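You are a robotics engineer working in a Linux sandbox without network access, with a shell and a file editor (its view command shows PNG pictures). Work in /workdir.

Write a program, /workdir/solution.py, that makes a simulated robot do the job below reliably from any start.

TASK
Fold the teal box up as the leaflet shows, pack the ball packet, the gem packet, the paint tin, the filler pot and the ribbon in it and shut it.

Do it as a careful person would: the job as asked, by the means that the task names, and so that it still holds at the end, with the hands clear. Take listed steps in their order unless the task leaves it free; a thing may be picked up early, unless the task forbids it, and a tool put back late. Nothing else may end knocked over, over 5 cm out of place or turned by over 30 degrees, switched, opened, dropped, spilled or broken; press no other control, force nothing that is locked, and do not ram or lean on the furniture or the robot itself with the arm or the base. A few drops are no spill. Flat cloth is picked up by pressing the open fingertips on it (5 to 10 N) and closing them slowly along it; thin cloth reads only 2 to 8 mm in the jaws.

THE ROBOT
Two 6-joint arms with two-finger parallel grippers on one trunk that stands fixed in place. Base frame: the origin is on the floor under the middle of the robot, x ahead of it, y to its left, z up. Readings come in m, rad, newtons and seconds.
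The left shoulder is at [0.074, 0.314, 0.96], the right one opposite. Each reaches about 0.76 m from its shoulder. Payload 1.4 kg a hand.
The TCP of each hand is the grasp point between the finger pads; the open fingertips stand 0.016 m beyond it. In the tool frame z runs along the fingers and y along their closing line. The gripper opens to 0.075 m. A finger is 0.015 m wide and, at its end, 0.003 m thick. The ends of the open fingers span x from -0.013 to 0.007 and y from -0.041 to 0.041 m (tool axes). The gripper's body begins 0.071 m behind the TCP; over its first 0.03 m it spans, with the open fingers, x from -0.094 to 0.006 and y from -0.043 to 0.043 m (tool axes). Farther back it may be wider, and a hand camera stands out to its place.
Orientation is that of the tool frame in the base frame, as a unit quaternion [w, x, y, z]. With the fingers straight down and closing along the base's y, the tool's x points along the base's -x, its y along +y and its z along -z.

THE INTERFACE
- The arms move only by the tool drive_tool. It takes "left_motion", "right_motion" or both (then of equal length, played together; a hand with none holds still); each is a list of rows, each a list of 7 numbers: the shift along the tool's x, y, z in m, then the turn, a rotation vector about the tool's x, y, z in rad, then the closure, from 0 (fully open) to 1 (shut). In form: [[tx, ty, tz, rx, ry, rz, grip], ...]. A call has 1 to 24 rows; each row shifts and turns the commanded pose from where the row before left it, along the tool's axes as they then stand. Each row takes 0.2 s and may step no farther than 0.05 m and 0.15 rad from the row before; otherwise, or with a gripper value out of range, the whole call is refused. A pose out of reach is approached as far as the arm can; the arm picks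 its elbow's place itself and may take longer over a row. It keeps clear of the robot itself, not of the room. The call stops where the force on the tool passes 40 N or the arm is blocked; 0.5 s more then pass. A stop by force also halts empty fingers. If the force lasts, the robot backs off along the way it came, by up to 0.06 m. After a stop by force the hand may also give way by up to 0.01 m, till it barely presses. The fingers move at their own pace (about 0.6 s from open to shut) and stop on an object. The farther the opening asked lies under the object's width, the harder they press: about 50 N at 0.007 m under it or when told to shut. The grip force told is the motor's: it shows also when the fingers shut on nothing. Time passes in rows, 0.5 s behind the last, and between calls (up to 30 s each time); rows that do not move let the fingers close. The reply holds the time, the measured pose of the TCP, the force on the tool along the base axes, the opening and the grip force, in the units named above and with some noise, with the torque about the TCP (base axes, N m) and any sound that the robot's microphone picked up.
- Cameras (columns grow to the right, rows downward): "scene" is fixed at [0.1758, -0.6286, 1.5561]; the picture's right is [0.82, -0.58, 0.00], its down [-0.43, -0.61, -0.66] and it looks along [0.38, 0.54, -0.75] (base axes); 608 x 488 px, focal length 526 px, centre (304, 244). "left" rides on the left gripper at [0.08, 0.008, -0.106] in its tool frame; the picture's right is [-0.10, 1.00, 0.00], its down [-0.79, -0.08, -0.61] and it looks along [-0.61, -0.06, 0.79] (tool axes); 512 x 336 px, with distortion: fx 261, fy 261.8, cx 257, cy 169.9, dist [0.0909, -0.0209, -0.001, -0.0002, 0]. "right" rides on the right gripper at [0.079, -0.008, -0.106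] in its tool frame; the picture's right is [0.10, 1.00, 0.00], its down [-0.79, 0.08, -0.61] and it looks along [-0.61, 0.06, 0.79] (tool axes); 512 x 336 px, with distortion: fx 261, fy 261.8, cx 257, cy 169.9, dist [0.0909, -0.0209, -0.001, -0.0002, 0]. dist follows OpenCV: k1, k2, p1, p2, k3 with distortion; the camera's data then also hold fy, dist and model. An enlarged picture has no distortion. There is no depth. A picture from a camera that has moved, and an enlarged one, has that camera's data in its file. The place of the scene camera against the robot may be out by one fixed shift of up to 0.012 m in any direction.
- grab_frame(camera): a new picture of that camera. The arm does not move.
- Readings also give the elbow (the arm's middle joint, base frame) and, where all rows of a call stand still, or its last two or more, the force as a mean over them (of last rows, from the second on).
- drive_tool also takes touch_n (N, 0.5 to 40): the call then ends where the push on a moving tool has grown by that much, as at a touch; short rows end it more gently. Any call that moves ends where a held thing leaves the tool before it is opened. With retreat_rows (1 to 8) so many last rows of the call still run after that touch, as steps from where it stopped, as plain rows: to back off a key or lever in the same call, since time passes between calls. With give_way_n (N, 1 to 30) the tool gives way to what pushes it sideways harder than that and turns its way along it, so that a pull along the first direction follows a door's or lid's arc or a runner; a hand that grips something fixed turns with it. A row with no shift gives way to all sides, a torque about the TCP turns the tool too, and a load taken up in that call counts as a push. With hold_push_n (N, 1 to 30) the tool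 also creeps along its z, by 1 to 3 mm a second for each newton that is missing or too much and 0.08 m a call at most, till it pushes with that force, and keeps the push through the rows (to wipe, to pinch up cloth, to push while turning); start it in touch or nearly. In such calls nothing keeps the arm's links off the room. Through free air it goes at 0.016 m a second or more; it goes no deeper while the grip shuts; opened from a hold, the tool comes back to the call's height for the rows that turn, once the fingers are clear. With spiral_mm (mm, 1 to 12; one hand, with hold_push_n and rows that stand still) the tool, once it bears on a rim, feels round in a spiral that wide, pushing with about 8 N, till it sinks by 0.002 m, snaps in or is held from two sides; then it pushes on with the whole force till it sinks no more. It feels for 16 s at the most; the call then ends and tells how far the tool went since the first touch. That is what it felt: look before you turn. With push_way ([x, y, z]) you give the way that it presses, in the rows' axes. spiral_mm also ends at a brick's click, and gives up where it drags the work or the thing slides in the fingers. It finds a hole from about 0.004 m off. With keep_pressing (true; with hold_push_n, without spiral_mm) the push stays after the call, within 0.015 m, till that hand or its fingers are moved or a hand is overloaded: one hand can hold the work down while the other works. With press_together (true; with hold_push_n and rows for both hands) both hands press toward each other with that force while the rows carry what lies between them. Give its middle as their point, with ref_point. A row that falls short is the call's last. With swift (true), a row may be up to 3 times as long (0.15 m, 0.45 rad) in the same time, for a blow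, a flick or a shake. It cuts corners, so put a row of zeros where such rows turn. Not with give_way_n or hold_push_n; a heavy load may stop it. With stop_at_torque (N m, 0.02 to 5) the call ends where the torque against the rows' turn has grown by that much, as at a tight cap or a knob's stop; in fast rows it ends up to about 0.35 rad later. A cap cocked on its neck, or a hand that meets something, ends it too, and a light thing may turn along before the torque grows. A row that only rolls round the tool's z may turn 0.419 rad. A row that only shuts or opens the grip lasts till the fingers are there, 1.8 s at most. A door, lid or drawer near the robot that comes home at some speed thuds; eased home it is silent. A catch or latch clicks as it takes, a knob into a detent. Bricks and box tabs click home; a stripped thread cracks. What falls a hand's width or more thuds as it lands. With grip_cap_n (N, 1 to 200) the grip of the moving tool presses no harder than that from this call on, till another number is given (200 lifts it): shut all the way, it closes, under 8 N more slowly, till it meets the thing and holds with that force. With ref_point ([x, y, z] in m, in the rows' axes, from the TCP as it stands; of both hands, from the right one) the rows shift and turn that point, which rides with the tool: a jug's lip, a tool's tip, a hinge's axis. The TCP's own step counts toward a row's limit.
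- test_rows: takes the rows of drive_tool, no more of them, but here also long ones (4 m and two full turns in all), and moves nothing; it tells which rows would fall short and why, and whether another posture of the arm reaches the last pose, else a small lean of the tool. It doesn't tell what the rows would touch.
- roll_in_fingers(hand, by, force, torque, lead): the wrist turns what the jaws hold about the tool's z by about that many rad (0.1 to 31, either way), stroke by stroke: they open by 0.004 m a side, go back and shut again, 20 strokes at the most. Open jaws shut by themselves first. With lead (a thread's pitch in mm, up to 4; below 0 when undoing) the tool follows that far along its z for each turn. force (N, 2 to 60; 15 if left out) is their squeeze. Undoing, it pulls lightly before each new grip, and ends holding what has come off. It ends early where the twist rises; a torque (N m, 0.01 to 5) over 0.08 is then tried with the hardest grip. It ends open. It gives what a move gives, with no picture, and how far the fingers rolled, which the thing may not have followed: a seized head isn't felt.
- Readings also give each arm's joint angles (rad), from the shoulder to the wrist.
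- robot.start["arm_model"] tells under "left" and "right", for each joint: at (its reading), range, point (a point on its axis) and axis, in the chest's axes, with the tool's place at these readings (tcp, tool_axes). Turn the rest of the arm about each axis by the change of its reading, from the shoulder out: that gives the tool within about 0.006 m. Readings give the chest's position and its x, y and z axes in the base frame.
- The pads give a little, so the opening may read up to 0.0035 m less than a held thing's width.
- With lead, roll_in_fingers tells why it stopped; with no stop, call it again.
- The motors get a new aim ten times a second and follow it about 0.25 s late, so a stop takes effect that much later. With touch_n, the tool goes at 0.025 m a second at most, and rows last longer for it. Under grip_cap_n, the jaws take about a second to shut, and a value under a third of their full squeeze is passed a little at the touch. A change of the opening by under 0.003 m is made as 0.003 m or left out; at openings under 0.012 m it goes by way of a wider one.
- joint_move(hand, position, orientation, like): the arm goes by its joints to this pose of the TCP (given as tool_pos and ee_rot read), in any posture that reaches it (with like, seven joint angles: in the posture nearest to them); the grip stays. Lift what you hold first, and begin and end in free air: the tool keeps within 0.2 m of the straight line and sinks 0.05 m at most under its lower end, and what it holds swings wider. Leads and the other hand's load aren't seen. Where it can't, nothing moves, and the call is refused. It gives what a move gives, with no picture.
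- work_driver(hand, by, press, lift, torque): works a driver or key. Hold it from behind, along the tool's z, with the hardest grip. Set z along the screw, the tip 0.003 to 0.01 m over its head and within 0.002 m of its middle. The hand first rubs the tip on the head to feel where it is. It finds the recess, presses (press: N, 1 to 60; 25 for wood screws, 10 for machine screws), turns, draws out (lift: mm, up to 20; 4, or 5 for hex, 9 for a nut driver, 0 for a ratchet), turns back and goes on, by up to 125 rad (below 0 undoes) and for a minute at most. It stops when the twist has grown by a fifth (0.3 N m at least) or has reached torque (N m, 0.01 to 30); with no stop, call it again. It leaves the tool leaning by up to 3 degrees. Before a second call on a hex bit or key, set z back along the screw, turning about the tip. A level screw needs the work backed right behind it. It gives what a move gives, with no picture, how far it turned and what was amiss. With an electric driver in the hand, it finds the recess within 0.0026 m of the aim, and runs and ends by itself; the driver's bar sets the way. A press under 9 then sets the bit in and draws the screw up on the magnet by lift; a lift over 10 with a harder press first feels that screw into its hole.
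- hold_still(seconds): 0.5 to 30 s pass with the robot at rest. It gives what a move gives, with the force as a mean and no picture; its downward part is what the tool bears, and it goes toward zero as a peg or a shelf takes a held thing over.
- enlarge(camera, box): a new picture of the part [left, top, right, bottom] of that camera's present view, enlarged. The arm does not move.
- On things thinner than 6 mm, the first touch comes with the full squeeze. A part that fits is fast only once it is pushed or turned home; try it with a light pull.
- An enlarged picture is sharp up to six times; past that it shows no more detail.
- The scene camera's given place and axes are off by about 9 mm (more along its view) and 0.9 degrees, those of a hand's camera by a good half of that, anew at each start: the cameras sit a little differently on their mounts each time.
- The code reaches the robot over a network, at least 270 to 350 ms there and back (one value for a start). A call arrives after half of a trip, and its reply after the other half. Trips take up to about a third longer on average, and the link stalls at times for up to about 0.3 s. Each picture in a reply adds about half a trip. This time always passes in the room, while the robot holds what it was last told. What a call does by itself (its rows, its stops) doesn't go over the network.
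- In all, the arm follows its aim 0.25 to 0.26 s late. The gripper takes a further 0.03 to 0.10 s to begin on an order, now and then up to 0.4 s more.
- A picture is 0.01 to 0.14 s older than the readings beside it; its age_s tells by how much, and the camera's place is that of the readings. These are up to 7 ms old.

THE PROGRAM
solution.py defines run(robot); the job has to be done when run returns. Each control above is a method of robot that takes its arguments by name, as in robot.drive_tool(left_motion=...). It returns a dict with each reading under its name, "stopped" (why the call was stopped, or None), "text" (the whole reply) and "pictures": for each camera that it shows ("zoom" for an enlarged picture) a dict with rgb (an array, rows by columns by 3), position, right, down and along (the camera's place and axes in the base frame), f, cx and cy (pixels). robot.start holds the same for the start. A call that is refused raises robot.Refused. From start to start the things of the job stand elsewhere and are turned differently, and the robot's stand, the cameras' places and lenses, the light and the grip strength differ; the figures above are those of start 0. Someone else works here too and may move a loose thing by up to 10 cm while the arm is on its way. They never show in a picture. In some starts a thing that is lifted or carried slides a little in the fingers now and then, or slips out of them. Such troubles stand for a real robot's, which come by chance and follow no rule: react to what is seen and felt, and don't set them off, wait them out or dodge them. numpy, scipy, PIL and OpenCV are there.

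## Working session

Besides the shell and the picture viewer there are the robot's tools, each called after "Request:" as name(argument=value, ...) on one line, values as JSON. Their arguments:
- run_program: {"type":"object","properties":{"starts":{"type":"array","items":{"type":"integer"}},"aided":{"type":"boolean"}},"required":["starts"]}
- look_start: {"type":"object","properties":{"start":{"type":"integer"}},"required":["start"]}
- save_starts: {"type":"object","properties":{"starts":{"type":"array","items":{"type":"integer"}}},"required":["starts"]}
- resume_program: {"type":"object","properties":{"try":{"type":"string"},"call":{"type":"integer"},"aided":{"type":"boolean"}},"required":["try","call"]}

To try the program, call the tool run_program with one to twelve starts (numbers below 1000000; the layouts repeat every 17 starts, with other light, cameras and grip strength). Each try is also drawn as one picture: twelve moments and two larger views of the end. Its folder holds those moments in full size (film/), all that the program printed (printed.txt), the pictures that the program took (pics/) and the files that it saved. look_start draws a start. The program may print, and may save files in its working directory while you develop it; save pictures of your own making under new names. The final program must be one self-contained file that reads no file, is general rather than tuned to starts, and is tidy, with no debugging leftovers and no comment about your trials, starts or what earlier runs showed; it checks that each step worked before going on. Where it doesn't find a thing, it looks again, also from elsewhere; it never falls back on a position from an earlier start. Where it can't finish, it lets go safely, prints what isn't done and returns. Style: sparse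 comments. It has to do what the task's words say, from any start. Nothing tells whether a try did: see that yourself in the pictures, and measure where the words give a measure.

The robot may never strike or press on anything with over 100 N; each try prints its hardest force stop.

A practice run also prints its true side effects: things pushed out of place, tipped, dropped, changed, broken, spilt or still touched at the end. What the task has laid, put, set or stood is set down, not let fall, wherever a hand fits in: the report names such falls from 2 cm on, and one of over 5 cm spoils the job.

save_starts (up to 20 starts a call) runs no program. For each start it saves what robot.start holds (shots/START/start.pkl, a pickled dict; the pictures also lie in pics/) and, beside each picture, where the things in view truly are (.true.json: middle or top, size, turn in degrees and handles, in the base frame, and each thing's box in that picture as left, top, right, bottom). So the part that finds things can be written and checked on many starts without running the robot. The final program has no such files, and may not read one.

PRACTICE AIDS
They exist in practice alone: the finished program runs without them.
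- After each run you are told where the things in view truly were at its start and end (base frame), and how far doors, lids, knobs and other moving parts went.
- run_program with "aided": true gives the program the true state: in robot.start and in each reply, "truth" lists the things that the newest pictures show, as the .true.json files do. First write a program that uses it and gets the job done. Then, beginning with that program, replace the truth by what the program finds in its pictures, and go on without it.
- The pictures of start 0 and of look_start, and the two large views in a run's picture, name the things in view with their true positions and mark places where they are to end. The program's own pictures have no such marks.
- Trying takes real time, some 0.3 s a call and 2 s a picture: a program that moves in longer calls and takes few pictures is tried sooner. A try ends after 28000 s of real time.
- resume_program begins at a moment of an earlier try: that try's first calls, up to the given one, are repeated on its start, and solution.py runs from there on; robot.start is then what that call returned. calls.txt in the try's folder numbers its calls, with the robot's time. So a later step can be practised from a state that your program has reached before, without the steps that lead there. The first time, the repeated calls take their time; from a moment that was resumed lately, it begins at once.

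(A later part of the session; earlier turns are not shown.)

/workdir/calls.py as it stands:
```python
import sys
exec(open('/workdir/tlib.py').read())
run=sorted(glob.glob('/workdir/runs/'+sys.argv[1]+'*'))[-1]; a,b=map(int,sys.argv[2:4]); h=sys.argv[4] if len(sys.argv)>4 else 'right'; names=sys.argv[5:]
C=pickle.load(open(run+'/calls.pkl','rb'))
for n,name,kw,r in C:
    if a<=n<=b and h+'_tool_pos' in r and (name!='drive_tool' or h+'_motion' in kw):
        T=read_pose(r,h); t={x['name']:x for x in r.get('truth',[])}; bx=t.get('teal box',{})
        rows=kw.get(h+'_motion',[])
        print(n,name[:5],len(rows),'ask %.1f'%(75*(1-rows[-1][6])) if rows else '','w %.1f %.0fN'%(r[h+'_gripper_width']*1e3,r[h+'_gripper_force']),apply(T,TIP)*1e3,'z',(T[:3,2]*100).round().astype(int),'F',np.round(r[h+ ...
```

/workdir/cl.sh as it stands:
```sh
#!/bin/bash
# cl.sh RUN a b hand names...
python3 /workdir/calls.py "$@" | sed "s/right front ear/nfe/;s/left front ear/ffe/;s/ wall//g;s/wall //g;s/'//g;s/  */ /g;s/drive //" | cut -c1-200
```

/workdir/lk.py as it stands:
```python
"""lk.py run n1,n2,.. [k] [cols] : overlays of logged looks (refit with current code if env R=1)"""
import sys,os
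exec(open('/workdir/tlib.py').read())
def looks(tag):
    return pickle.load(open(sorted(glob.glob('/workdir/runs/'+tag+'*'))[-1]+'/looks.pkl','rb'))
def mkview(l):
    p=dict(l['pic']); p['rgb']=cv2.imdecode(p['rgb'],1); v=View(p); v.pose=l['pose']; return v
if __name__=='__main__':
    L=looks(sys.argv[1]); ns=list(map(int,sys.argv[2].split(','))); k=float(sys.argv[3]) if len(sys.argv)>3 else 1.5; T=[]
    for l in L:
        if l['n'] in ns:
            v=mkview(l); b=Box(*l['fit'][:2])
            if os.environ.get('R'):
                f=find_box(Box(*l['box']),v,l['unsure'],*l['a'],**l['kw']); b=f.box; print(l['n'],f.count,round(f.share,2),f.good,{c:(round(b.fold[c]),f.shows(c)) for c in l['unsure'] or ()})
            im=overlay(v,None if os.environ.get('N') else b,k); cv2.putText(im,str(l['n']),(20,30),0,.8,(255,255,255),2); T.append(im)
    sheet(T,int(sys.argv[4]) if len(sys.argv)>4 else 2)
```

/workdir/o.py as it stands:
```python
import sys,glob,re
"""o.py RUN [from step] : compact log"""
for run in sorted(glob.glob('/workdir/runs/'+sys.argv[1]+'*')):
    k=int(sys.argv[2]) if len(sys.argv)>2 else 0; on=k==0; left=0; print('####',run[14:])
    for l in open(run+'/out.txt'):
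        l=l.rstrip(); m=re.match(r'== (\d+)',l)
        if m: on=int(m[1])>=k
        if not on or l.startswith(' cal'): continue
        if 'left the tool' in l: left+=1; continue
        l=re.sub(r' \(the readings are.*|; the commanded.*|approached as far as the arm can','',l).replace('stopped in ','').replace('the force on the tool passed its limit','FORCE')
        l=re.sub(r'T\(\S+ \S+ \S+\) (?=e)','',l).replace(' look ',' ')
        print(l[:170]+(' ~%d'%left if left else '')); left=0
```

```bash
cd /workdir; ./cl.sh 069_start2 286 306 right "front wall" "wall top" "right side" | head -30; echo; ./cl.sh 069_start11 286 314 left "front wall" "wall top" "inner wall" "left front ear" "right front ear"| head -40
```

```text
286 24 ask 0.0 w 0.0 44N [355.8 -93.5 873.9] z [ 14 4 -99] F [2 1 0] [0.412, -0.19, 0.742] {top: 8.8, front: 49.9, right side: 72.4}
287 6 ask 0.0 w 0.0 44N [341.9 -73.2 873.2] z [ 18 3 -98] F [5 4 0] [0.412, -0.19, 0.742] {top: 8.8, front: 49.9, right side: 72.4}
289 24 ask 75.0 w 74.9 0N [380.2 -18.6 844.4] z [ 35 -42 -84] F [ 0 -2 1] [0.412, -0.19, 0.742] {top: 8.8, front: 49.9, right side: 72.4}
291 3 ask 25.3 w 24.8 0N [408.7 -55.1 784.1] z [ 36 -42 -83] F [0 0 2] [0.412, -0.19, 0.742] {top: 8.8, front: 49.9, right side: 72.4}
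292 1 ask 25.3 w 24.8 0N [404.6 -60.1 776.6] z [ 36 -43 -83] F [0 2 1] [0.412, -0.19, 0.742] {top: 8.8, front: 49.9, right side: 72.4}
293 1 ask 25.3 w 24.8 0N [406.2 -59.2 778.9] z [ 36 -43 -83] F [-1 -1 0] [0.412, -0.19, 0.742] {top: 8.8, front: 49.9, right side: 72.4}
294 1 ask 8.0 w 7.7 0N [407.1 -59.1 779.7] z [ 36 -43 -82] F [-2 -2 -1] [0.412, -0.19, 0.742] {top: 8.8, front: 48.9, right side: 72.4}
295 1 ask 8.0 w 7.7 0N [407.5 -58.4 780.4] z [ 37 -43 -82] F [ 0 -1 0] [0.412, -0.19, 0.742] {top: 8.8, front: 48.9, right side: 72.4}
296 1 ask 0.0 w 2.4 58N [408.3 -61.5 783.9] z [ 37 -45 -81] F [ 0 -1 2] [0.412, -0.189, 0.741] {top: 7.4, front: 54.5, right side: 72.4}
297 11 ask 0.0 w 3.5 57N [429.8 -51.8 794.1] z [ 46 61 -65] F [-4 -4 16] [0.437, -0.127, 0.742] {top: 20.1, front: 114.6, right side: 54.9}
298 hold_ 0 w 2.8 58N [429.8 -54.3 791.6] z [ 46 60 -65] F [ 0 -5 13] [0.437, -0.124, 0.741] {top: 12.4, front: 121.4, right side: 45.3}
299 11 ask 0.0 w 2.4 59N [429.8 -28.3 798.9] z [ 46 15 -87] F [-1 1 7] [0.435, -0.119, 0.741] {top: 2.5, front: 96.4, right side: 56.4}
300 1 ask 40.0 w 40.3 1N [420.3 -38.7 790.1] z [ 43 10 -90] F [0 0 3] [0.434, -0.123, 0.742] {top: 7.6, front: 84.8, right side: 57.8}
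301 3 ask 40.0 w 40.3 0N [381.9 -53.2 853.2] z [ 39 6 -92] F [ 3 1 -2] [0.421, -0.141, 0.742] {top: 7.8, front: 80.3, right side: 57.9}
303 9 ask 0.0 w 1.8 58N [348.2 -97.2 906.9] z [ 19 2 -98] F [4 4 1] [0.352, -0.203, 0.783] 13 {top: 8.8, front: 74.1, right side: 58.1}
305 13 ask 0.0 w 1.8 58N [366.9 -49.1 909.7] z [ 15 -8 -98] F [-5 -5 -2] [0.304, -0.13, 0.775] 16 {top: 8.6, front: 67.5, right side: 58.1}

288 24 ask 40.0 w 40.0 0N [378.4 90.7 866.9] z [ 2 -60 -80] F [3 1 0] [0.373, -0.127, 0.741] {inner: 1.1, nfe: 83.7, top: 61.8, front: 33.9}
289 3 ask 40.0 w 40.0 0N [362.2 57.7 854.4] z [ -2 -64 -77] F [-3 2 1] [0.373, -0.126, 0.742] {inner: 1.1, top: 61.8, nfe: 83.7, front: 33.9, ffe: 77.0}
290 2 ask 40.0 w 40.0 0N [362.2 36.3 804.9] z [ -2 -65 -76] F [0 1 2] [0.373, -0.126, 0.741] {inner: 1.1, top: 61.8, front: 33.9, nfe: 83.7, ffe: 77.0}
291 1 ask 40.0 w 40.0 0N [359.5 35. 800.4] z [ -3 -64 -77] F [-2 1 1] [0.373, -0.126, 0.741] {inner: 1.1, top: 61.8, front: 33.9, nfe: 83.7, ffe: 77.0}
292 7 ask 50.0 w 49.9 0N [359.6 -7.8 811.3] z [ -3 -57 -82] F [-2 2 2] [0.373, -0.126, 0.741] {inner: 1.1, top: 67.1, front: 52.3, nfe: 86.3, ffe: 77.4}
293 6 ask 56.0 w 56.0 0N [359.1 -43.8 806. ] z [ -4 -41 -91] F [-5 5 1] [0.373, -0.126, 0.741] {inner: 2.8, top: 78.5, front: 73.0, nfe: 88.2, ffe: 94.4}
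294 3 ask 56.0 w 56.0 1N [359.5 -59.4 797.6] z [ -3 -38 -92] F [-6 6 4] [0.373, -0.126, 0.741] {inner: 3.8, top: 78.5, front: 85.4, nfe: 89.2, ffe: 114.4}
295 2 ask 56.0 w 56.0 0N [359.6 -63.2 790. ] z [ -3 -32 -95] F [-6 4 5] [0.373, -0.126, 0.741] {inner: 6.4, top: 81.0, front: 90.5, nfe: 90.6, ffe: 125.3}
296 2 ask 50.0 w 50.5 3N [359.4 -60.5 784.8] z [ -5 -28 -96] F [-3 5 13] [0.373, -0.126, 0.741] {top: 86.3, inner: 8.7, front: 90.4, nfe: 90.4, ffe: 123.6}
297 1 ask 44.0 w 45.5 11N [359.4 -58.9 787.2] z [ -6 -22 -97] F [-3 5 15] [0.373, -0.126, 0.741] {top: 84.6, inner: 11.2, front: 90.5, nfe: 90.4, ffe: 123.2}
298 1 ask 38.0 w 40.0 9N [359.5 -56.8 790.8] z [ -5 -12 -99] F [-1 3 17] [0.373, -0.127, 0.741] {top: 84.3, inner: 11.8, front: 90.5, nfe: 90.5, ffe: 122.7}
299 2 ask 38.0 w 40.0 9N [359.3 -56.7 789.5] z [ -5 -11 -99] F [-3 7 24] [0.373, -0.127, 0.741] {top: 84.3, inner: 11.9, front: 90.5, nfe: 90.5, ffe: 122.4}
300 2 ask 38.0 w 40.0 9N [356.7 -54.2 783.2] z [ -6 -10 -99] F [-2 5 30] [0.373, -0.127, 0.741] {top: 84.2, inner: 12.1, front: 90.5, nfe: 90.6, ffe: 122.0}
301 2 ask 38.0 w 40.0 9N [356.4 -53.8 782.9] z [ -6 -10 -99] F [-1 4 30] [0.373, -0.127, 0.741] {top: 84.2, inner: 12.2, front: 90.5, nfe: 90.6, ffe: 121.6}
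302 8 ask 40.0 w 39.7 8N [359.7 -56.9 793.6] z [ -5 -4 -100] F [-4 6 10] [0.373, -0.127, 0.741] {top: 83.9, inner: 12.5, front: 90.5, nfe: 90.7, ffe: 120.9}
303 1 ask 40.0 w 39.7 7N [359.5 -56.8 793.1] z [ -4 -4 -100] F [ 2 2 16] [0.373, -0.127, 0.741] {top: 84.0, inner: 12.6, front: 90.5, nfe: 90.7, ffe: 120.7}
304 1 ask 40.0 w 39.7 8N [359.3 -56.8 793.4] z [ -3 -3 -100] F [ 2 2 16] [0.373, -0.127, 0.741] {top: 84.0, inner: 12.7, front: 90.5, nfe: 90.8, ffe: 120.4}
305 2 ask 33.0 w 34.2 8N [359.8 -54.1 794. ] z [ -3 -2 -100] F [-4 7 16] [0.373, -0.127, 0.741] {top: 84.7, inner: 11.7, front: 90.5, nfe: 90.8, ffe: 119.8}
306 2 ask 26.0 w 28.1 12N [359.9 -51.2 795.2] z [ -2 -2 -100] F [ 1 1 16] [0.373, -0.127, 0.741] {top: 86.5, inner: 9.4, front: 90.5, nfe: 90.7, ffe: 119.2}
307 2 ask 20.0 w 20.6 3N [360.2 -48.9 796.1] z [ -1 -1 -100] F [ 2 0 17] [0.373, -0.127, 0.741] {top: 87.8, inner: 6.8, front: 90.5, nfe: 90.6, ffe: 114.7}
308 2 ask 14.0 w 15.1 10N [359.8 -46.5 796.1] z [ -1 -1 -100] F [ 2 0 17] [0.373, -0.127, 0.741] {top: 89.2, inner: 6.9, front: 90.5, nfe: 90.6, ffe: 113.1}
309 2 ask 9.0 w 9.0 5N [360.3 -44.3 796.7] z [ -1 -2 -100] F [ 1 0 19] [0.373, -0.127, 0.741] {top: 89.7, inner: 3.2, front: 90.5, nfe: 90.6, ffe: 106.5}
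310 2 ask 5.0 w 5.2 4N [360.3 -43.1 797. ] z [ -1 -2 -100] F [ 1 1 18] [0.373, -0.127, 0.741] {top: 90.0, inner: 0.8, front: 90.5, nfe: 90.5, ffe: 99.3}
311 hold_ 0 w 5.2 4N [360.3 -43. 797. ] z [ -1 -2 -100] F [ 0 1 18] [0.373, -0.127, 0.741] {top: 89.9, inner: 0.8, front: 90.5, nfe: 90.5, ffe: 99.3}
312 10 ask 0.0 w 0.0 21N [359.6 -37.5 800.1] z [ -3 -1 -100] F [ 5 -3 4] [0.373, -0.127, 0.741] {top: 79.3, inner: 0.8, front: 86.4, nfe: 89.4, ffe: 89.3}
313 joint 0 w 0.0 22N [360.3 -36.4 801.4] z [ -3 -1 -100] F [2 0 0] [0.373, -0.127, 0.741] {top: 70.0, inner: 0.8, front: 85.8, nfe: 89.3, ffe: 89.1}
314 1 ask 20.0 w 20.0 0N [359. -29.1 802.5] z [ -3 2 -100] F [-1 2 1] [0.373, -0.127, 0.741] {top: 66.2, inner: 0.8, front: 87.0, nfe: 89.4, ffe: 95.0}
```

```bash
cd /workdir; ./cl.sh 069_start11 340 392 left "front wall" "wall top" "inner wall" "back wall" | head -26;  ./cl.sh 069_start11 368 392 right "front wall" "wall top" "inner wall" "back wall" | head -40; python3 o.py 069_start14 | cut -c1-150 | grep -v UNSHOWN | head -120
```

```text
340 6 ask 56.0 w 55.7 0N [359.6 -45.3 805.9] z [ -3 -41 -91] F [-4 6 2] [0.371, -0.123, 0.742] {inner: 2.1, top: 74.3, front: 79.0, back: -0.2}
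341 3 ask 56.0 w 55.7 1N [360. -59.4 796.4] z [ -3 -38 -92] F [-3 4 2] [0.371, -0.123, 0.742] {inner: 4.4, top: 74.9, front: 90.2, back: -0.2}
342 2 ask 56.0 w 55.7 0N [360.1 -58.9 781.7] z [ -4 -31 -95] F [-4 4 4] [0.371, -0.123, 0.742] {inner: 9.5, top: 88.4, front: 90.5, back: -0.2}
343 2 ask 50.0 w 51.0 7N [359.7 -57.6 780.9] z [ -4 -27 -96] F [-3 4 11] [0.371, -0.123, 0.742] {inner: 16.4, top: 84.9, front: 90.5, back: -0.2}
344 1 ask 44.0 w 44.4 4N [359.3 -55.2 780.2] z [ -5 -20 -98] F [-5 8 13] [0.371, -0.123, 0.742] {top: 73.4, inner: 36.8, front: 90.5, back: -0.2}
345 1 ask 38.0 w 39.4 1N [357.2 -48.7 744.7] z [ -4 -5 -100] F [-4 4 3] [0.37, -0.122, 0.742] {inner: 51.4, front: 89.0, top: 95.2, back: 0.0}
346 2 ask 40.0 w 39.7 3N [356.4 -49.6 752.5] z [ -4 2 -100] F [-3 4 -2] [0.37, -0.121, 0.745] 2 {inner: 48.3, front: 88.4, top: 95.5, back: 1.1}
347 1 ask 40.0 w 39.7 3N [358.5 -48.5 754.9] z [ -4 3 -100] F [-3 4 -3] [0.372, -0.12, 0.747] 3 {inner: 48.1, front: 88.4, top: 95.6, back: 1.1}
348 1 ask 40.0 w 39.7 3N [359.5 -48.6 755.3] z [ -4 3 -100] F [ 4 -2 -4] [0.373, -0.119, 0.747] 3 {inner: 47.9, front: 88.4, top: 95.6, back: 1.2}
349 2 ask 33.0 w 31.6 3N [360.6 -42.5 756.8] z [ -3 4 -100] F [0 1 0] [0.373, -0.119, 0.748] 3 {inner: 57.7, front: 88.7, top: 96.9, back: 1.2}
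350 1 ask 33.0 w 31.6 3N [360.5 -43.5 758.1] z [ -3 3 -100] F [ 7 -6 -5] [0.373, -0.118, 0.748] 3 {inner: 57.6, front: 88.7, top: 96.9, back: 1.3}
351 2 ask 26.0 w 24.6 5N [360.4 -39.5 759. ] z [ -2 3 -100] F [ 0 1 -1] [0.374, -0.118, 0.748] 3 {inner: 72.4, front: 88.8, top: 90.1, back: 1.5}
352 1 ask 26.0 w 24.6 6N [360.1 -40.4 760. ] z [ -2 3 -100] F [-4 4 -2] [0.374, -0.118, 0.749] 3 {inner: 72.4, front: 88.8, top: 90.1, back: 1.6}
353 2 ask 20.0 w 20.3 0N [362.1 -37.2 760.7] z [ -3 3 -100] F [ 0 1 -1] [0.375, -0.119, 0.745] 2 {inner: 94.4, front: 89.0, top: 75.8, back: 1.7}
354 1 ask 20.0 w 20.6 0N [361.6 -39.8 762.9] z [ -2 2 -100] F [-3 5 -1] [0.375, -0.119, 0.745] 2 {inner: 94.1, front: 89.0, top: 76.0, back: 1.5}
355 2 ask 14.0 w 14.2 0N [362. -34.3 763.4] z [ -2 3 -100] F [0 0 0] [0.375, -0.121, 0.744] 1 {front: 89.5, inner: 98.6, top: 80.5, back: 1.3}
356 1 ask 14.0 w 14.2 0N [361.2 -38.3 765.5] z [ -2 1 -100] F [ 1 0 -2] [0.375, -0.121, 0.744] 1 {inner: 98.6, front: 89.5, top: 80.5, back: 1.3}
357 2 ask 9.0 w 9.3 7N [363.1 -35.5 765. ] z [ -2 1 -100] F [ 6 -6 0] [0.375, -0.122, 0.744] 1 {inner: 99.5, front: 89.6, top: 80.9, back: 0.9}
358 2 ask 5.0 w 8.7 36N [362. -35.6 764.7] z [ -2 1 -100] F [-1 1 0] [0.375, -0.121, 0.744] 1 {inner: 99.5, front: 89.6, top: 80.9, back: 0.9}
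359 hold_ 0 w 8.7 36N [362. -35.5 764.7] z [ -2 1 -100] F [-1 1 1] [0.375, -0.121, 0.744] 1 {inner: 99.5, front: 89.6, top: 80.9, back: 0.9}
360 3 ask 0.0 w 9.0 14N [362.2 -38.2 759.3] z [ -1 1 -100] F [ 0 -2 6] [0.374, -0.126, 0.742] {inner: 99.5, front: 89.6, top: 80.9, back: -0.1}
361 1 ask 40.0 w 40.3 0N [359.3 -32.4 747. ] z [ -2 3 -100] F [-3 2 2] [0.374, -0.125, 0.742] {front: 89.5, inner: 98.0, top: 81.1, back: -0.1}
362 6 ask 75.0 w 75.1 0N [363.3 -58.2 844.7] z [ -2 0 -100] F [ 0 0 -2] [0.374, -0.126, 0.742] {top: 81.1, inner: 98.0, front: 89.5, back: -0.2}
363 joint 0 w 75.1 0N [363.2 -57.8 844.5] z [ -2 1 -100] F [-1 2 0] [0.374, -0.126, 0.742] {top: 81.1, inner: 98.0, front: 89.5, back: -0.2}
364 24 ask 75.0 w 75.1 0N [412.8 344.2 932.2] z [ -3 -1 -100] F [5 0 2] [0.374, -0.125, 0.742] {back: -0.1, inner: 98.0, top: 81.1, front: 89.5}
365 12 ask 75.0 w 75.1 0N [301.3 475.8 955.6] z [ -3 -3 -100] F [4 2 1] [0.374, -0.125, 0.742] {back: -0.1, inner: 98.0, top: 81.1, front: 89.5}
368 1 ask 30.0 w 29.9 0N [ 287.7 -150.6 768.9] z [ 2 51 -86] F [ 0 -1 0] [0.372, -0.124, 0.742] {back: -0.1, inner: 98.0, top: 81.1, front: 89.5}
369 2 ask 30.0 w 29.9 0N [ 282.4 -172.7 806.9] z [ 0 51 -86] F [ 1 1 -3] [0.372, -0.124, 0.742] {back: -0.1, top: 81.1, inner: 98.0, front: 89.5}
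371 joint 0 w 29.9 0N [ 282.2 -172.6 807.5] z [ 0 51 -86] F [-1 0 0] [0.372, -0.124, 0.742] {back: -0.1, top: 81.1, inner: 98.0, front: 89.5}
372 24 ask 36.0 w 36.0 0N [ 286.5 -131.5 827.8] z [-14 -17 -98] F [-3 -2 0] [0.372, -0.124, 0.742] {top: 81.1, inner: 98.0, front: 89.5, back: -0.1}
373 13 ask 36.0 w 36.0 0N [282.2 -91. 811.5] z [ 2 -50 -87] F [0 0 2] [0.372, -0.124, 0.742] {top: 81.1, inner: 98.0, front: 89.5, back: -0.1}
375 2 ask 36.0 w 35.7 0N [ 285.4 -112.1 778.7] z [ 2 -52 -86] F [0 6 6] [0.373, -0.125, 0.741] {top: 84.9, inner: 94.3, front: 90.5, back: 0.0}
376 1 ask 36.0 w 36.0 0N [ 285.7 -112.1 776.1] z [ 4 -50 -86] F [ 0 7 10] [0.373, -0.126, 0.741] {top: 87.6, inner: 91.7, front: 90.5, back: 0.0}
377 1 ask 0.0 w 2.3 60N [ 287.4 -118.6 777.9] z [ 3 -52 -85] F [-2 2 11] [0.376, -0.13, 0.747] 3 {top: 91.9, inner: 87.3, front: 89.5, back: -1.2}
378 1 ask 0.0 w 2.3 60N [ 287.3 -118.6 777.9] z [ 3 -52 -85] F [ 0 2 12] [0.376, -0.13, 0.747] 3 {top: 92.2, inner: 87.1, front: 89.5, back: -1.2}
379 1 ask 0.0 w 2.3 60N [ 286.8 -118.6 777.5] z [ 3 -52 -85] F [-2 0 13] [0.376, -0.13, 0.747] 3 {top: 92.2, inner: 87.0, front: 89.5, back: -1.3}
380 24 ask 0.0 w 2.0 60N [ 289.9 -219.5 843. ] z [ 4 85 -52] F [-3 3 12] [0.372, -0.201, 0.813] 55 {inner: 87.0, top: 92.3, front: 89.5, back: 55.4}
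381 1 ask 0.0 w 2.0 60N [ 289.9 -226.3 843.9] z [ 6 89 -46] F [-3 1 16] [0.372, -0.206, 0.816] 59 {inner: 87.0, top: 92.3, front: 89.5, back: 59.0}
382 1 ask 0.0 w 2.0 60N [ 289.6 -226.2 843.6] z [ 5 89 -46] F [-4 2 14] [0.372, -0.206, 0.816] 59 {inner: 87.0, top: 92.3, front: 89.5, back: 59.1}
383 24 ask 0.0 w 2.3 60N [ 286.1 -145. 789.8] z [ 4 -56 -83] F [-1 -3 11] [0.376, -0.17, 0.768] 15 {top: 92.3, inner: 87.0, front: 89.5, back: 19.8}
384 1 ask 0.0 w 2.0 60N [ 286.4 -145.9 789.8] z [ 4 -63 -78] F [-1 -4 12] [0.377, -0.169, 0.768] 15 {top: 92.3, inner: 87.0, front: 89.5, back: 19.8}
385 1 ask 0.0 w 2.0 59N [ 285.3 -144. 790. ] z [ 3 -63 -78] F [ 2 -4 10] [0.376, -0.168, 0.768] 15 {top: 92.3, inner: 87.0, front: 89.5, back: 19.8}
386 1 ask 30.0 w 29.9 0N [ 280. -125. 777.7] z [ 1 -56 -83] F [-2 -3 11] [0.379, -0.16, 0.778] 25 {inner: 85.3, front: 89.5, top: 93.9, back: 16.3}
387 2 ask 30.0 w 30.2 0N [277.6 -90.3 792. ] z [ 0 -50 -87] F [-2 -3 1] [0.377, -0.136, 0.741] {top: 93.9, inner: 85.3, front: 89.5, back: 9.1}
389 24 ask 0.0 w 0.9 60N [ 363.5 -244.4 862.7] z [ -7 9 -99] F [1 1 0] [0.441, -0.257, 0.795] 35 {top: 93.9, inner: 85.3, front: 89.5, back: 32.5}
390 4 ask 0.0 w 0.6 60N [ 368.3 -267.3 867.5] z [ -1 16 -99] F [ 4 0 -1] [0.447, -0.276, 0.801] 38 {top: 93.9, inner: 85.3, front: 89.5, back: 33.1}
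392 13 ask 0.0 w 1.4 60N [ 325.6 -246.4 872. ] z [ 11 12 -99] F [ 3 -1 -1] [0.382, -0.305, 0.805] 37 {top: 93.9, inner: 85.3, front: 89.5, back: 31.2}
#### 069_start14
== 0 finding the box #0 t=0
 #18 r n110 0.96 BAD e(-15 3 1.2 z1.8)
 #20 r n100 0.46 BAD e(-13 -0 2.2 z-12.1)
edge 0.18750000000000003 [0.4, -0.235, 0.0] [0.39, -0.115, 0.0]
== 1 the side walls #36 t=88
 #58 r n176 0.94 e(-8 1 -0.0 z-0.1) far 16/19
 #79 r n91 0.97 e(-7 -1 -0.1 z0.7) far 76/78 ~1
 #112 r n100 0.99 e(-5 1 -0.1 z0.5) near 16/16
 #130 r n98 0.98 e(-5 0 0.6 z0.7) near 70/69 ~1
 #149 r n95 0.92 e(-4 0 0.8 z0.1) near 80/80
== 2 gauging the left arm #149 t=319
== 3 the ears #171 t=378
  #178 pinned [-53.3 177.3   5.8] T(0.401 -0.240 -1) near 80 far 77
 #191 r n120 0.90 e(-10 -2 0.0 z1.2) far 78/78 fbe 89/87
 #205 r n205 0.85 e(-8 0 0.5 z0.7) near 81/80 nbe 88/88
 #219 r n108 0.96 e(-10 2 0.6 z1.7) far 77/78 ffe 78/78
  #229 pinned [ 57.7 179.7   3.9] T(0.398 -0.241 -2) near 80 nbe 88 ffe 78 fbe 87
 #242 r n171 0.96 e(-9 1 0.3 z2.6) near 80/78 nfe 78/77
== 4 the front wall #244 t=557
 #289 r n237 0.90 e(-7 0 0.3 z1.6) front 39/41 top 8/6
== 5 the wall's top #289 t=642
 #304 r n97 0.92 e(-6 1 0.0 z0.6) front 34/34 top 60/58 near 80/77
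== 6 the inner wall #304 t=676
  #326 down 7 0.7916105425497868 T(0.395 -0.117 0) front 90 top 85 inner 10 near 89 nfe 90 nbe 87 far 92 ffe 127
  #327 down 14 0.792292979028155 T(0.395 -0.117 0) front 90 top 85 inner 10 near 89 nfe 90 nbe 87 far 92 ffe 127
  #328 down 21 0.790004426191965 T(0.395 -0.117 0) front 90 top 85 inner 10 near 89 nfe 90 nbe 87 far 92 ffe 127
  #329 down 28 0.7916425268520147 T(0.395 -0.117 0) front 90 top 85 inner 10 near 89 nfe 90 nbe 87 far 92 ffe 126
  ! #340 row 8 (left hand): the arm was blocked
Trouble with the inner wall: row 8 (left hand): the arm was blocked
 #352 r n207 0.67 e(-7 -1 0.2 z-0.1) front 62/52 top 80/60 inner 99/2 nfe 89/80 far 89/78 ffe 90/78
 #355 r n107 0.81 e(-4 -2 0.5 z2.0) inner 6/2 nfe 89/80 far 86/78
  #372 down 7 0.8010069159655426 T(0.396 -0.112 0) front 90 top 84 near 89 nfe 90 nbe 87 far 84 ffe 123
  #373 down 14 0.7997864065609748 T(0.396 -0.112 0) front 90 top 91 near 89 nfe 90 nbe 87 far 90 ffe 126
  #374 down 21 0.795464885599135 T(0.396 -0.112 0) front 90 top 92 near 89 nfe 90 nbe 87 far 92 ffe 127
  #375 down 28 0.7971508366732586 T(0.396 -0.112 0) front 90 top 93 near 89 nfe 90 nbe 87 far 92 ffe 127
  ! #386 row 8 (left hand): the arm was blocked
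Trouble with the inner wall: row 8 (left hand): the arm was blocked
 #400 r n234 0.77 e(-8 -4 0.0 z0.1) front 45/52 top 80/60 inner 99/1 nfe 90/80 far 89/78 ffe 91/78
 #403 r n135 0.92 e(-4 -3 -0.2 z2.2) inner 11/1 nfe 90/80 far 87/78
  #420 down 7 0.788095006044277 T(0.397 -0.110 0) front 91 top 69 inner 36 near 88 nfe 96 nbe 87 far 92 ffe 114
  #421 down 14 0.7880410222591212 T(0.397 -0.110 0) front 90 top 68 inner 38 near 88 nfe 91 nbe 87 far 92 ffe 113
  #422 down 21 0.7864811761532042 T(0.397 -0.110 0) front 90 top 65 inner 44 near 88 nfe 90 nbe 87 far 92 ffe 112
  #423 down 28 0.7878506702675324 T(0.397 -0.110 0) front 91 top 61 inner 51 near 88 nfe 93 nbe 87 far 92 ffe 110
  #437 lock_tabs T(0.396 -0.113 -1) front 90 top 81 inner 98 near 89 nfe 90 nbe 87 far 89 ffe 90 ~1
== 7 the back wall #445 t=956
 #463 r n40 0.91 BAD e(-3 3 0.6 z-0.0) top 80/91 inner 99/88 back 0/15
 #466 r n38 0.20 BAD T(0.470 -0.259 -2 tilt41) e(17 103 -23.7 z-0.2) top 80/91 inner 99/88 back 3/38
 #468 r n42 0.25 BAD T(0.402 -0.295 -46 tilt41) e(67 85 3.1 z0.0) top 80/91 inner 99/88 back -1/37
 #470 r n31 0.14 BAD T(0.322 -0.269 -90 tilt40) e(105 27 106.6 z-0.1) top 80/91 inner 99/88 back 3/36
 #472 r n30 0.16 BAD T(0.311 -0.244 -109 tilt46) e(1 0 126.9 z0.1) top 80/91 inner 99/88 back 5/46
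 #473 s n63 0.24 BAD T(0.311 -0.244 -109 tilt46) e(-19 22 118.6 z-0.3) top 80/91 inner 99/88 back 45/46 lid 1/-4
 #475 r n30 0.15 BAD T(0.311 -0.244 -109 tilt46) e(1 -1 127.0 z0.1) top 80/91 inner 99/88 back 5/46 lid 1/-4
 #477 r n33 0.15 BAD T(0.326 -0.266 -91 tilt43) e(92 29 109.0 z0.0) top 80/91 inner 99/88 back 2/42
 #479 r n37 0.22 BAD T(0.402 -0.292 -46 tilt43) e(64 79 2.8 z-0.1) top 80/91 inner 99/88 back 38/40
 #481 r n43 0.23 BAD T(0.471 -0.259 -2 tilt42) e(-7 107 -0.6 z0.0) top 80/91 inner 99/88 back 1/39
 #482 s n135 0.52 BAD T(0.471 -0.259 -2 tilt42) e(15 17 -16.3 z11.9) top 80/91 inner 99/88 back 27/39
Trouble with the back wall: the box can't be made out
 #487 r n22 0.20 BAD T(0.471 -0.239 -2 tilt10) e(-7 5 0.3 z-0.0) top 80/91 inner 99/88 back 2/12
 #489 r n89 0.56 BAD T(0.471 -0.239 -2 tilt10) e(-4 -8 -2.7 z-0.1) back -3/12 lid 1/-2
 #491 r n138 0.59 BAD T(0.471 -0.239 -2 tilt10) e(-7 1 -0.7 z-0.1) top 80/91 back 0/12
 #493 r n125 0.48 BAD T(0.471 -0.239 -2 tilt10) e(-1 21 -3.6 z-0.0) top 80/91 inner 99/88 back 3/12
 #495 r n183 0.70 T(0.471 -0.239 -2 tilt10) e(-7 -1 -0.0 z0.0) top 80/91 inner 99/88 back -1/12
 #498 r n48 0.50 BAD T(0.471 -0.239 -2 tilt10) e(-7 9 0.9 z-0.0) top 80/91 inner 99/88 back -1/12
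 #500 r n66 0.43 BAD T(0.471 -0.239 -2 tilt10) e(-3 -6 -2.9 z-0.5) top 80/91 inner 99/88 back -1/12
 #502 r n124 0.54 BAD T(0.471 -0.239 -2 tilt10) e(-7 -6 -0.8 z0.6) top 80/91 inner 99/88 back -0/12 nbe 84/87
 #504 r n136 0.52 BAD T(0.471 -0.239 -2 tilt10) e(-2 7 -3.6 z1.5) top 80/91 inner 99/88 back 1/12
 #523 r n32 0.16 BAD T(0.547 -0.374 -1 tilt40) e(21 102 -24.0 z0.0) top 80/91 inner 99/88 back 1/36 nbe 84/87
 #525 r n35 0.16 BAD T(0.484 -0.415 -45 tilt40) e(67 40 65.3 z-0.0) top 80/91 inner 99/88 back 8/36 nbe 84/87
 #527 r n22 0.11 BAD T(0.413 -0.397 -90 tilt39) e(181 121 111.9 z0.0) top 80/91 inner 99/88 back 2/32 nbe 84/87
 #529 r n25 0.15 BAD T(0.373 -0.336 -135 tilt40) e(24 -36 165.3 z0.0) top 80/91 inner 99/88 back 1/35 nbe 84/87
 #531 r n57 0.27 BAD T(0.388 -0.264 -180 tilt39) e(-32 -97 155.4 z-0.0) top 80/91 inner 99/88 back -0/35 nbe 84/87
 #532 s n99 0.33 BAD T(0.388 -0.264 -180 tilt39) e(23 51 205.7 z-2.0) top 80/91 inner 99/88 back 41/35 nbe 84/87
 #534 r n57 0.27 BAD T(0.388 -0.264 -180 tilt39) e(-31 -97 155.3 z-0.0) top 80/91 inner 99/88 back -0/35 nbe 84/87
 #536 r n21 0.16 BAD T(0.373 -0.334 -135 tilt39) e(26 -41 155.2 z0.0) top 80/91 inner 99/88 back 45/35 nbe 84/87
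 #538 r n28 0.15 BAD T(0.412 -0.397 -90 tilt39) e(198 126 109.8 z-0.0) top 80/91 inner 99/88 back 1/32
 #540 r n38 0.17 BAD T(0.484 -0.412 -45 tilt40) e(70 39 64.9 z0.0) top 80/91 inner 99/88 back 16/36 nbe 84/87
 #542 r n36 0.19 BAD T(0.547 -0.371 0 tilt40) e(17 93 -25.0 z0.1) top 80/91 inner 99/88 back -0/35 nbe 84/87
 #543 s n104 0.41 BAD T(0.547 -0.371 0 tilt40) e(28 14 -17.2 z5.3) top 80/91 inner 99/88 back 25/35 nbe 84/87
Trouble with the back wall: the box can't be made out
 #548 r n15 0.12 BAD e(-10 41 16.6 z-0.1) top 80/91 inner 99/88 back -0/29
 #550 r n46 0.45 BAD e(-9 71 0.1 z-0.4) top 80/91 inner 99/88 back 18/?
 #552 r n226 0.88 e(-7 0 -0.2 z1.1) top 80/91 inner 99/88 back 27/29
 #566 r n141 0.73 e(-5 1 0.2 z0.3) top 80/91 inner 99/88 back 31/31 nbe 84/88
== 8 the wings and the flap #566 t=1306
 #614 r n167 0.89 e(-12 -1 -0.0 z1.3) top 80/92 inner 99/89 back -0/0 fw 7/?
 #633 r n108 0.84 e(-9 -5 0.8 z0.6) top 80/92 inner 99/89 fw 26/26
 #654 r n96 0.90 e(-9 -2 0.5 z0.7) top 80/92 inner 99/89 fw 79/80 ~1
 #671 r n96 0.87 e(-8 -4 0.2 z0.5) top 80/92 inner 99/89 fw 89/89
  ! #681 row 2 (right hand): FORCE at 40 N
A pinch is broken off: row 2 (right hand): FORCE at 40 N
 #688 r n116 0.94 e(-6 -2 0.2 z0.4) top 80/92 inner 99/89 nw 2/4
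 #711 r n177 0.76 e(-8 -3 0.5 z0.1) top 80/92 inner 99/89 nw 21/21
 #734 r n93 0.95 e(-5 -0 0.4 z-0.2) top 80/92 inner 99/89 nw 74/74 ~1
 #753 r n90 0.99 e(-6 -3 0.5 z-0.4) top 80/92 inner 99/89 nw 92/92
 #772 r n138 0.94 e(-9 -1 0.4 z-1.6) top 80/92 inner 99/89 flap 17/18
 #789 r n128 0.91 e(-9 -3 0.3 z-1.7) top 80/92 inner 99/89 flap 65/63
 #803 r n282 0.89 e(-9 -0 0.1 z-0.6) top 80/92 inner 99/89 back 5/? lid 0/-1 flap 60/62
 #818 r n289 0.88 e(-8 0 0.2 z0.1) top 80/92 inner 99/89 back 5/? lid 0/-1 flap 61/63
 #833 r n271 0.84 e(-9 1 0.5 z-0.2) top 80/92 inner 99/89 back 6/? lid -0/-1 flap 58/62
Trouble with the wings and the flap: the lid doesn't stay off the table
 #862 r n273 0.84 e(-8 1 0.6 z-0.3) top 80/91 inner 99/89 back 5/? lid -0/-1 flap 58/63
 #877 r n272 0.84 e(-9 2 0.7 z-0.1) top 80/92 inner 99/89 back 5/? lid -0/-1 flap 57/63
 #892 r n271 0.84 e(-9 1 0.5 z0.3) top 80/92 inner 99/89 back 5/? lid -0/-1 flap 59/62
Trouble with the wings and the flap: the lid doesn't stay off the table
 #920 r n267 0.82 T(0.399 -0.119 -1 tilt1) e(-8 1 0.6 z-0.0) top 80/92 inner 99/89 back 6/? lid -1/-1 flap 56/62
 #935 r n265 0.83 e(-9 3 0.8 z-0.6) front 93/90 top 80/92 inner 99/89 back 6/? lid -1/-1 flap 55/63
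 #950 r n266 0.82 T(0.401 -0.118 -1 tilt1) e(-9 2 1.2 z-0.2) front 93/90 top 80/92 inner 99/88 back 6/? lid -0/-1 flap 55/63
Trouble with the wings and the flap: the lid doesn't stay off the table
 #980 r n282 0.85 e(-9 1 0.8 z0.1) top 80/92 inner 99/88 back 5/? lid 0/-1 flap 59/63
 #995 r n271 0.84 e(-9 1 0.9 z0.1) top 80/92 inner 99/88 back 6/? lid -0/-1 flap 59/63
 #1010 r n275 0.85 e(-9 1 1.0 z0.1) top 80/92 inner 99/88 back 6/? lid -1/-1 flap 58/62
Trouble with the wings and the flap: the lid doesn't stay off the table
GAVE UP
== end #1014 t=2303 T(0.402 -0.116 -1) back 6 flap 62 near 91 nbe 88 nw 92 fbe 86 fw 89
```

```bash
cd /workdir; cat /tmp/e2.py; cat glib.py | head -60; for s in 0 1 7 9 15; do python3 o.py 069_start$s 6 | grep -E "down|lock" | head -5| cut -c1-140; python3 o.py 069_start$s 3 | grep -E "pinned" | tail -1| cut -c1-140;  python3 o.py 069_start$s 3 | grep -E " ffe [0-9]+/" | tail -1| cut -c1-140; done
```

```text
exec(open('/tmp/e.py').read().split("if __"+"name__")[0])
def say(*a): pass
class D2(Dry):
    def view(s,h): return None
    def look(s,h):
        if 'lid' in s.unsure and len(s.unsure)==1: s.box=s.box.folded({'lid':90}); s.unsure={}
        if 'lid' in s.unsure: s.box=s.box.folded({'back':25,'flap':63}); s.unsure={}
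        return Dry.look(s,h)
    def spot_item(s,item,view,near,span):
        if item.pose is None: t=s.tr[item.name]; item.pose=frame(rot(Z*t['yaw']*RAD),[*(np.array(t['centre'][:2])+[.002,0]),BOARD])
        if s.margin(item.pose[None,:3,3])>0 and item.name not in s.seats: item.pose=s.last; s.seats[item.name]=inv(s.box.pose)@item.pose
        return True
    def holding(s,a): return True
    def plan_pick(s,item):
        s.tag=item.name[:3]; r=Job.plan_pick(s,item); s.pk=r[0]; return r
    def plan_place(s,item,hold,across):
        t0=time.time(); p=Job.plan_place(s,item,hold,across); T=p@hold; s.last=frame(rot(Z*np.arctan2(T[1,0],T[0,0])),[*T[:2,3],TABLE+CARD])
        d=lambda p:'%d/%d'%(np.arctan2(p[1,0],p[0,0])/RAD%360,np.arccos(-p[2,2])/RAD+.5)
        s.out[item.name]='%s %s>%s %s w%d c%.0f'%(item.name[:3],d(s.pk),d(p),(apply(inv(s.box.pose),T[:3,3])[:2]*1e3).round().astype(int),across*1e3,1e3*s.clearance(item,apply(p,hand_hull(across+.008)))); s.dt=time.time()-t0
        return p
Item.seek=lambda *a:None
def dry2(k,b,lim=.03):
    j=D2(r); j.log={}; j.out={}; j.tr=shot_truth(k); j.clicks=2; j.box=Box(lying(*b,0),Builder.TRAY|{'near back ear':88,'far back ear':88,'back':29}); j.tray_spot=lambda s=0:(*b,0); j.ground=R(); j.ground.spot=lambda *a:(.35,b[1]+.04,0); j.tag='park'; j.park(j.left); j.park(j.right)
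    def grip(hand,w,cap=200): Job.grip(j,hand,w,cap); hand.opening=max(hand.opening,.008) if hand is j.left else hand.opening
    j.grip=grip
    for n,f in j.steps()[8:]:
        j.tag=n
        try: f()
        except Trouble as t: print('TROUBLE',n,t)
    print(k,b,'%.1fs'%j.dt,' | '.join(j.out.values())); print('   ','; '.join('%s/%s/%s %.2f %s'%(k[0].replace('the ',''),k[1],k[2],v[0],v[1]) for k,v in j.log.items() if v[0]<lim))
if __name__=='__main__':
    for k,b in eval(sys.argv[1]): dry2(k,b)
exec(open('/workdir/lk.py').read().split("if __"+"name__")[0])
src=open('/workdir/dev.py').read(); exec(src[src.index('def load'):src.index('class Spy')])
def picture(p):
    d=json.load(open(p[:-4]+'.json')); d['rgb']=cv2.imread(p)[:,:,::-1]; return d
def rundir(s): return sorted(glob.glob('/workdir/runs/'+s+'*'))[-1]
def job(s,k): 
    J=load(pickle.load(open(rundir(s)+'/state%d.pkl'%k,'rb'))[2]); J.left,J.right=J.hands; return J
  #320 down 7 0.7876601327951536 T(0.404 -0.024 1) front 91 top 74 inner 27 near 89 nfe 93 nbe 88 far 92 ffe 119
  #321 down 14 0.7873588044427543 T(0.404 -0.024 1) front 90 top 73 inner 29 near 89 nfe 90 nbe 88 far 92 ffe 118
  #322 down 21 0.7825911308810407 T(0.404 -0.024 1) front 90 top 72 inner 31 near 89 nfe 90 nbe 88 far 92 ffe 117
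  #323 down 28 0.7830557415380353 T(0.404 -0.024 1) front 90 top 70 inner 34 near 89 nfe 90 nbe 88 far 92 ffe 116
  #238 pinned [ 57.5 180.4   3. ] T(0.405 -0.165 1) near 80 nbe 88 ffe 77 fbe 87
 #228 r n106 0.94 e(-3 -5 -0.4 z2.3) far 79/80 ffe 78/77
  #304 down 7 0.7896282714418354 T(0.398 -0.148 0) front 91 top 52 inner 57 near 85 nbe 87 far 92 ffe 116 fbe 86
  #305 down 14 0.7906923084817885 T(0.398 -0.148 0) front 91 top 52 inner 58 near 85 nbe 87 far 92 ffe 116 fbe 86
  #306 down 21 0.7906980895783993 T(0.398 -0.148 -1) front 91 top 52 inner 58 near 85 nbe 87 far 92 ffe 115 fbe 86
  #307 down 28 0.7911836157333373 T(0.398 -0.148 -1) front 91 top 52 inner 59 near 85 nbe 87 far 92 ffe 113 fbe 86
  #340 lock_tabs T(0.388 -0.144 0 tilt2) front 90 top 80 inner 99 near 89 nbe 86 far 89 ffe 90 fbe 86
  #259 pinned [ 57.1 181.8   3.2] T(0.407 -0.172 -2) near 80 nbe 87 ffe 77 fbe 88
 #249 r n101 0.94 e(-17 -1 -0.2 z1.6) far 76/77 ffe 78/77
  #329 down 7 0.7871827444725502 T(0.386 -0.024 0) front 90 top 72 inner 30 near 89 nfe 90 nbe 87 far 92 ffe 117
  #330 down 14 0.7877134888003828 T(0.386 -0.024 0) front 90 top 72 inner 31 near 89 nfe 90 nbe 87 far 92 ffe 116
  #331 down 21 0.7833176564522023 T(0.386 -0.024 0) front 90 top 70 inner 34 near 89 nfe 90 nbe 87 far 92 ffe 116
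  #332 down 28 0.7826868169454875 T(0.386 -0.024 0) front 90 top 68 inner 38 near 89 nfe 90 nbe 87 far 92 ffe 114
  #346 lock_tabs T(0.385 -0.023 1) front 90 top 81 inner 98 near 89 nfe 90 nbe 87 far 89 ffe 90
  #243 pinned [ 56.9 180.3   2.5] T(0.393 -0.166 -1) near 80 nbe 87 ffe 77 fbe 88
 #233 r n103 0.93 e(-2 -9 -1.4 z1.8) far 79/79 ffe 77/77
  #355 down 7 0.7797358443854235 T(0.386 -0.020 1) front 91 top 55 inner 63 near 89 nfe 98 nbe 88 far 92 ffe 107
  #356 down 14 0.7444521360072227 T(0.386 -0.019 1) front 88 top 89 inner 66 near 89 nfe 90 nbe 88 far 89 ffe 90
  #380 lock_tabs T(0.396 -0.026 0 tilt1) front 90 top 80 inner 99 near 89 nfe 90 nbe 88 ffe 90 fbe 87
  #228 pinned [ 56.9 180.1   2.1] T(0.407 -0.166 2) near 80 nbe 88 ffe 78 fbe 87
 #218 r n120 0.92 e(-2 -7 -1.5 z1.7) far 78/79 ffe 79/78
  #346 down 7 0.7861309832051594 T(0.404 -0.028 -1) front 90 top 67 inner 39 near 89 nfe 92 nbe 87 far 92 ffe 114
  #347 down 14 0.7862040135806609 T(0.404 -0.028 -1) front 90 top 67 inner 41 near 89 nfe 90 nbe 87 far 92 ffe 113
  #348 down 21 0.7814655461089755 T(0.404 -0.028 -1) front 91 top 62 inner 49 near 89 nfe 94 nbe 87 far 92 ffe 111
  #349 down 28 0.779160941010064 T(0.404 -0.028 -1) front 91 top 57 inner 59 near 89 nfe 102 nbe 87 far 92 ffe 109
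  #382 lock_tabs T(0.410 -0.030 -1) front 90 top 80 inner 99 near 89 nfe 90 nbe 87 ffe 90 fbe 88
  #259 pinned [ 57.1 181.8   3.2] T(0.407 -0.172 -2) near 80 nbe 87 ffe 77 fbe 88
 #249 r n101 0.94 e(-17 -1 -0.2 z1.6) far 76/77 ffe 78/77
```

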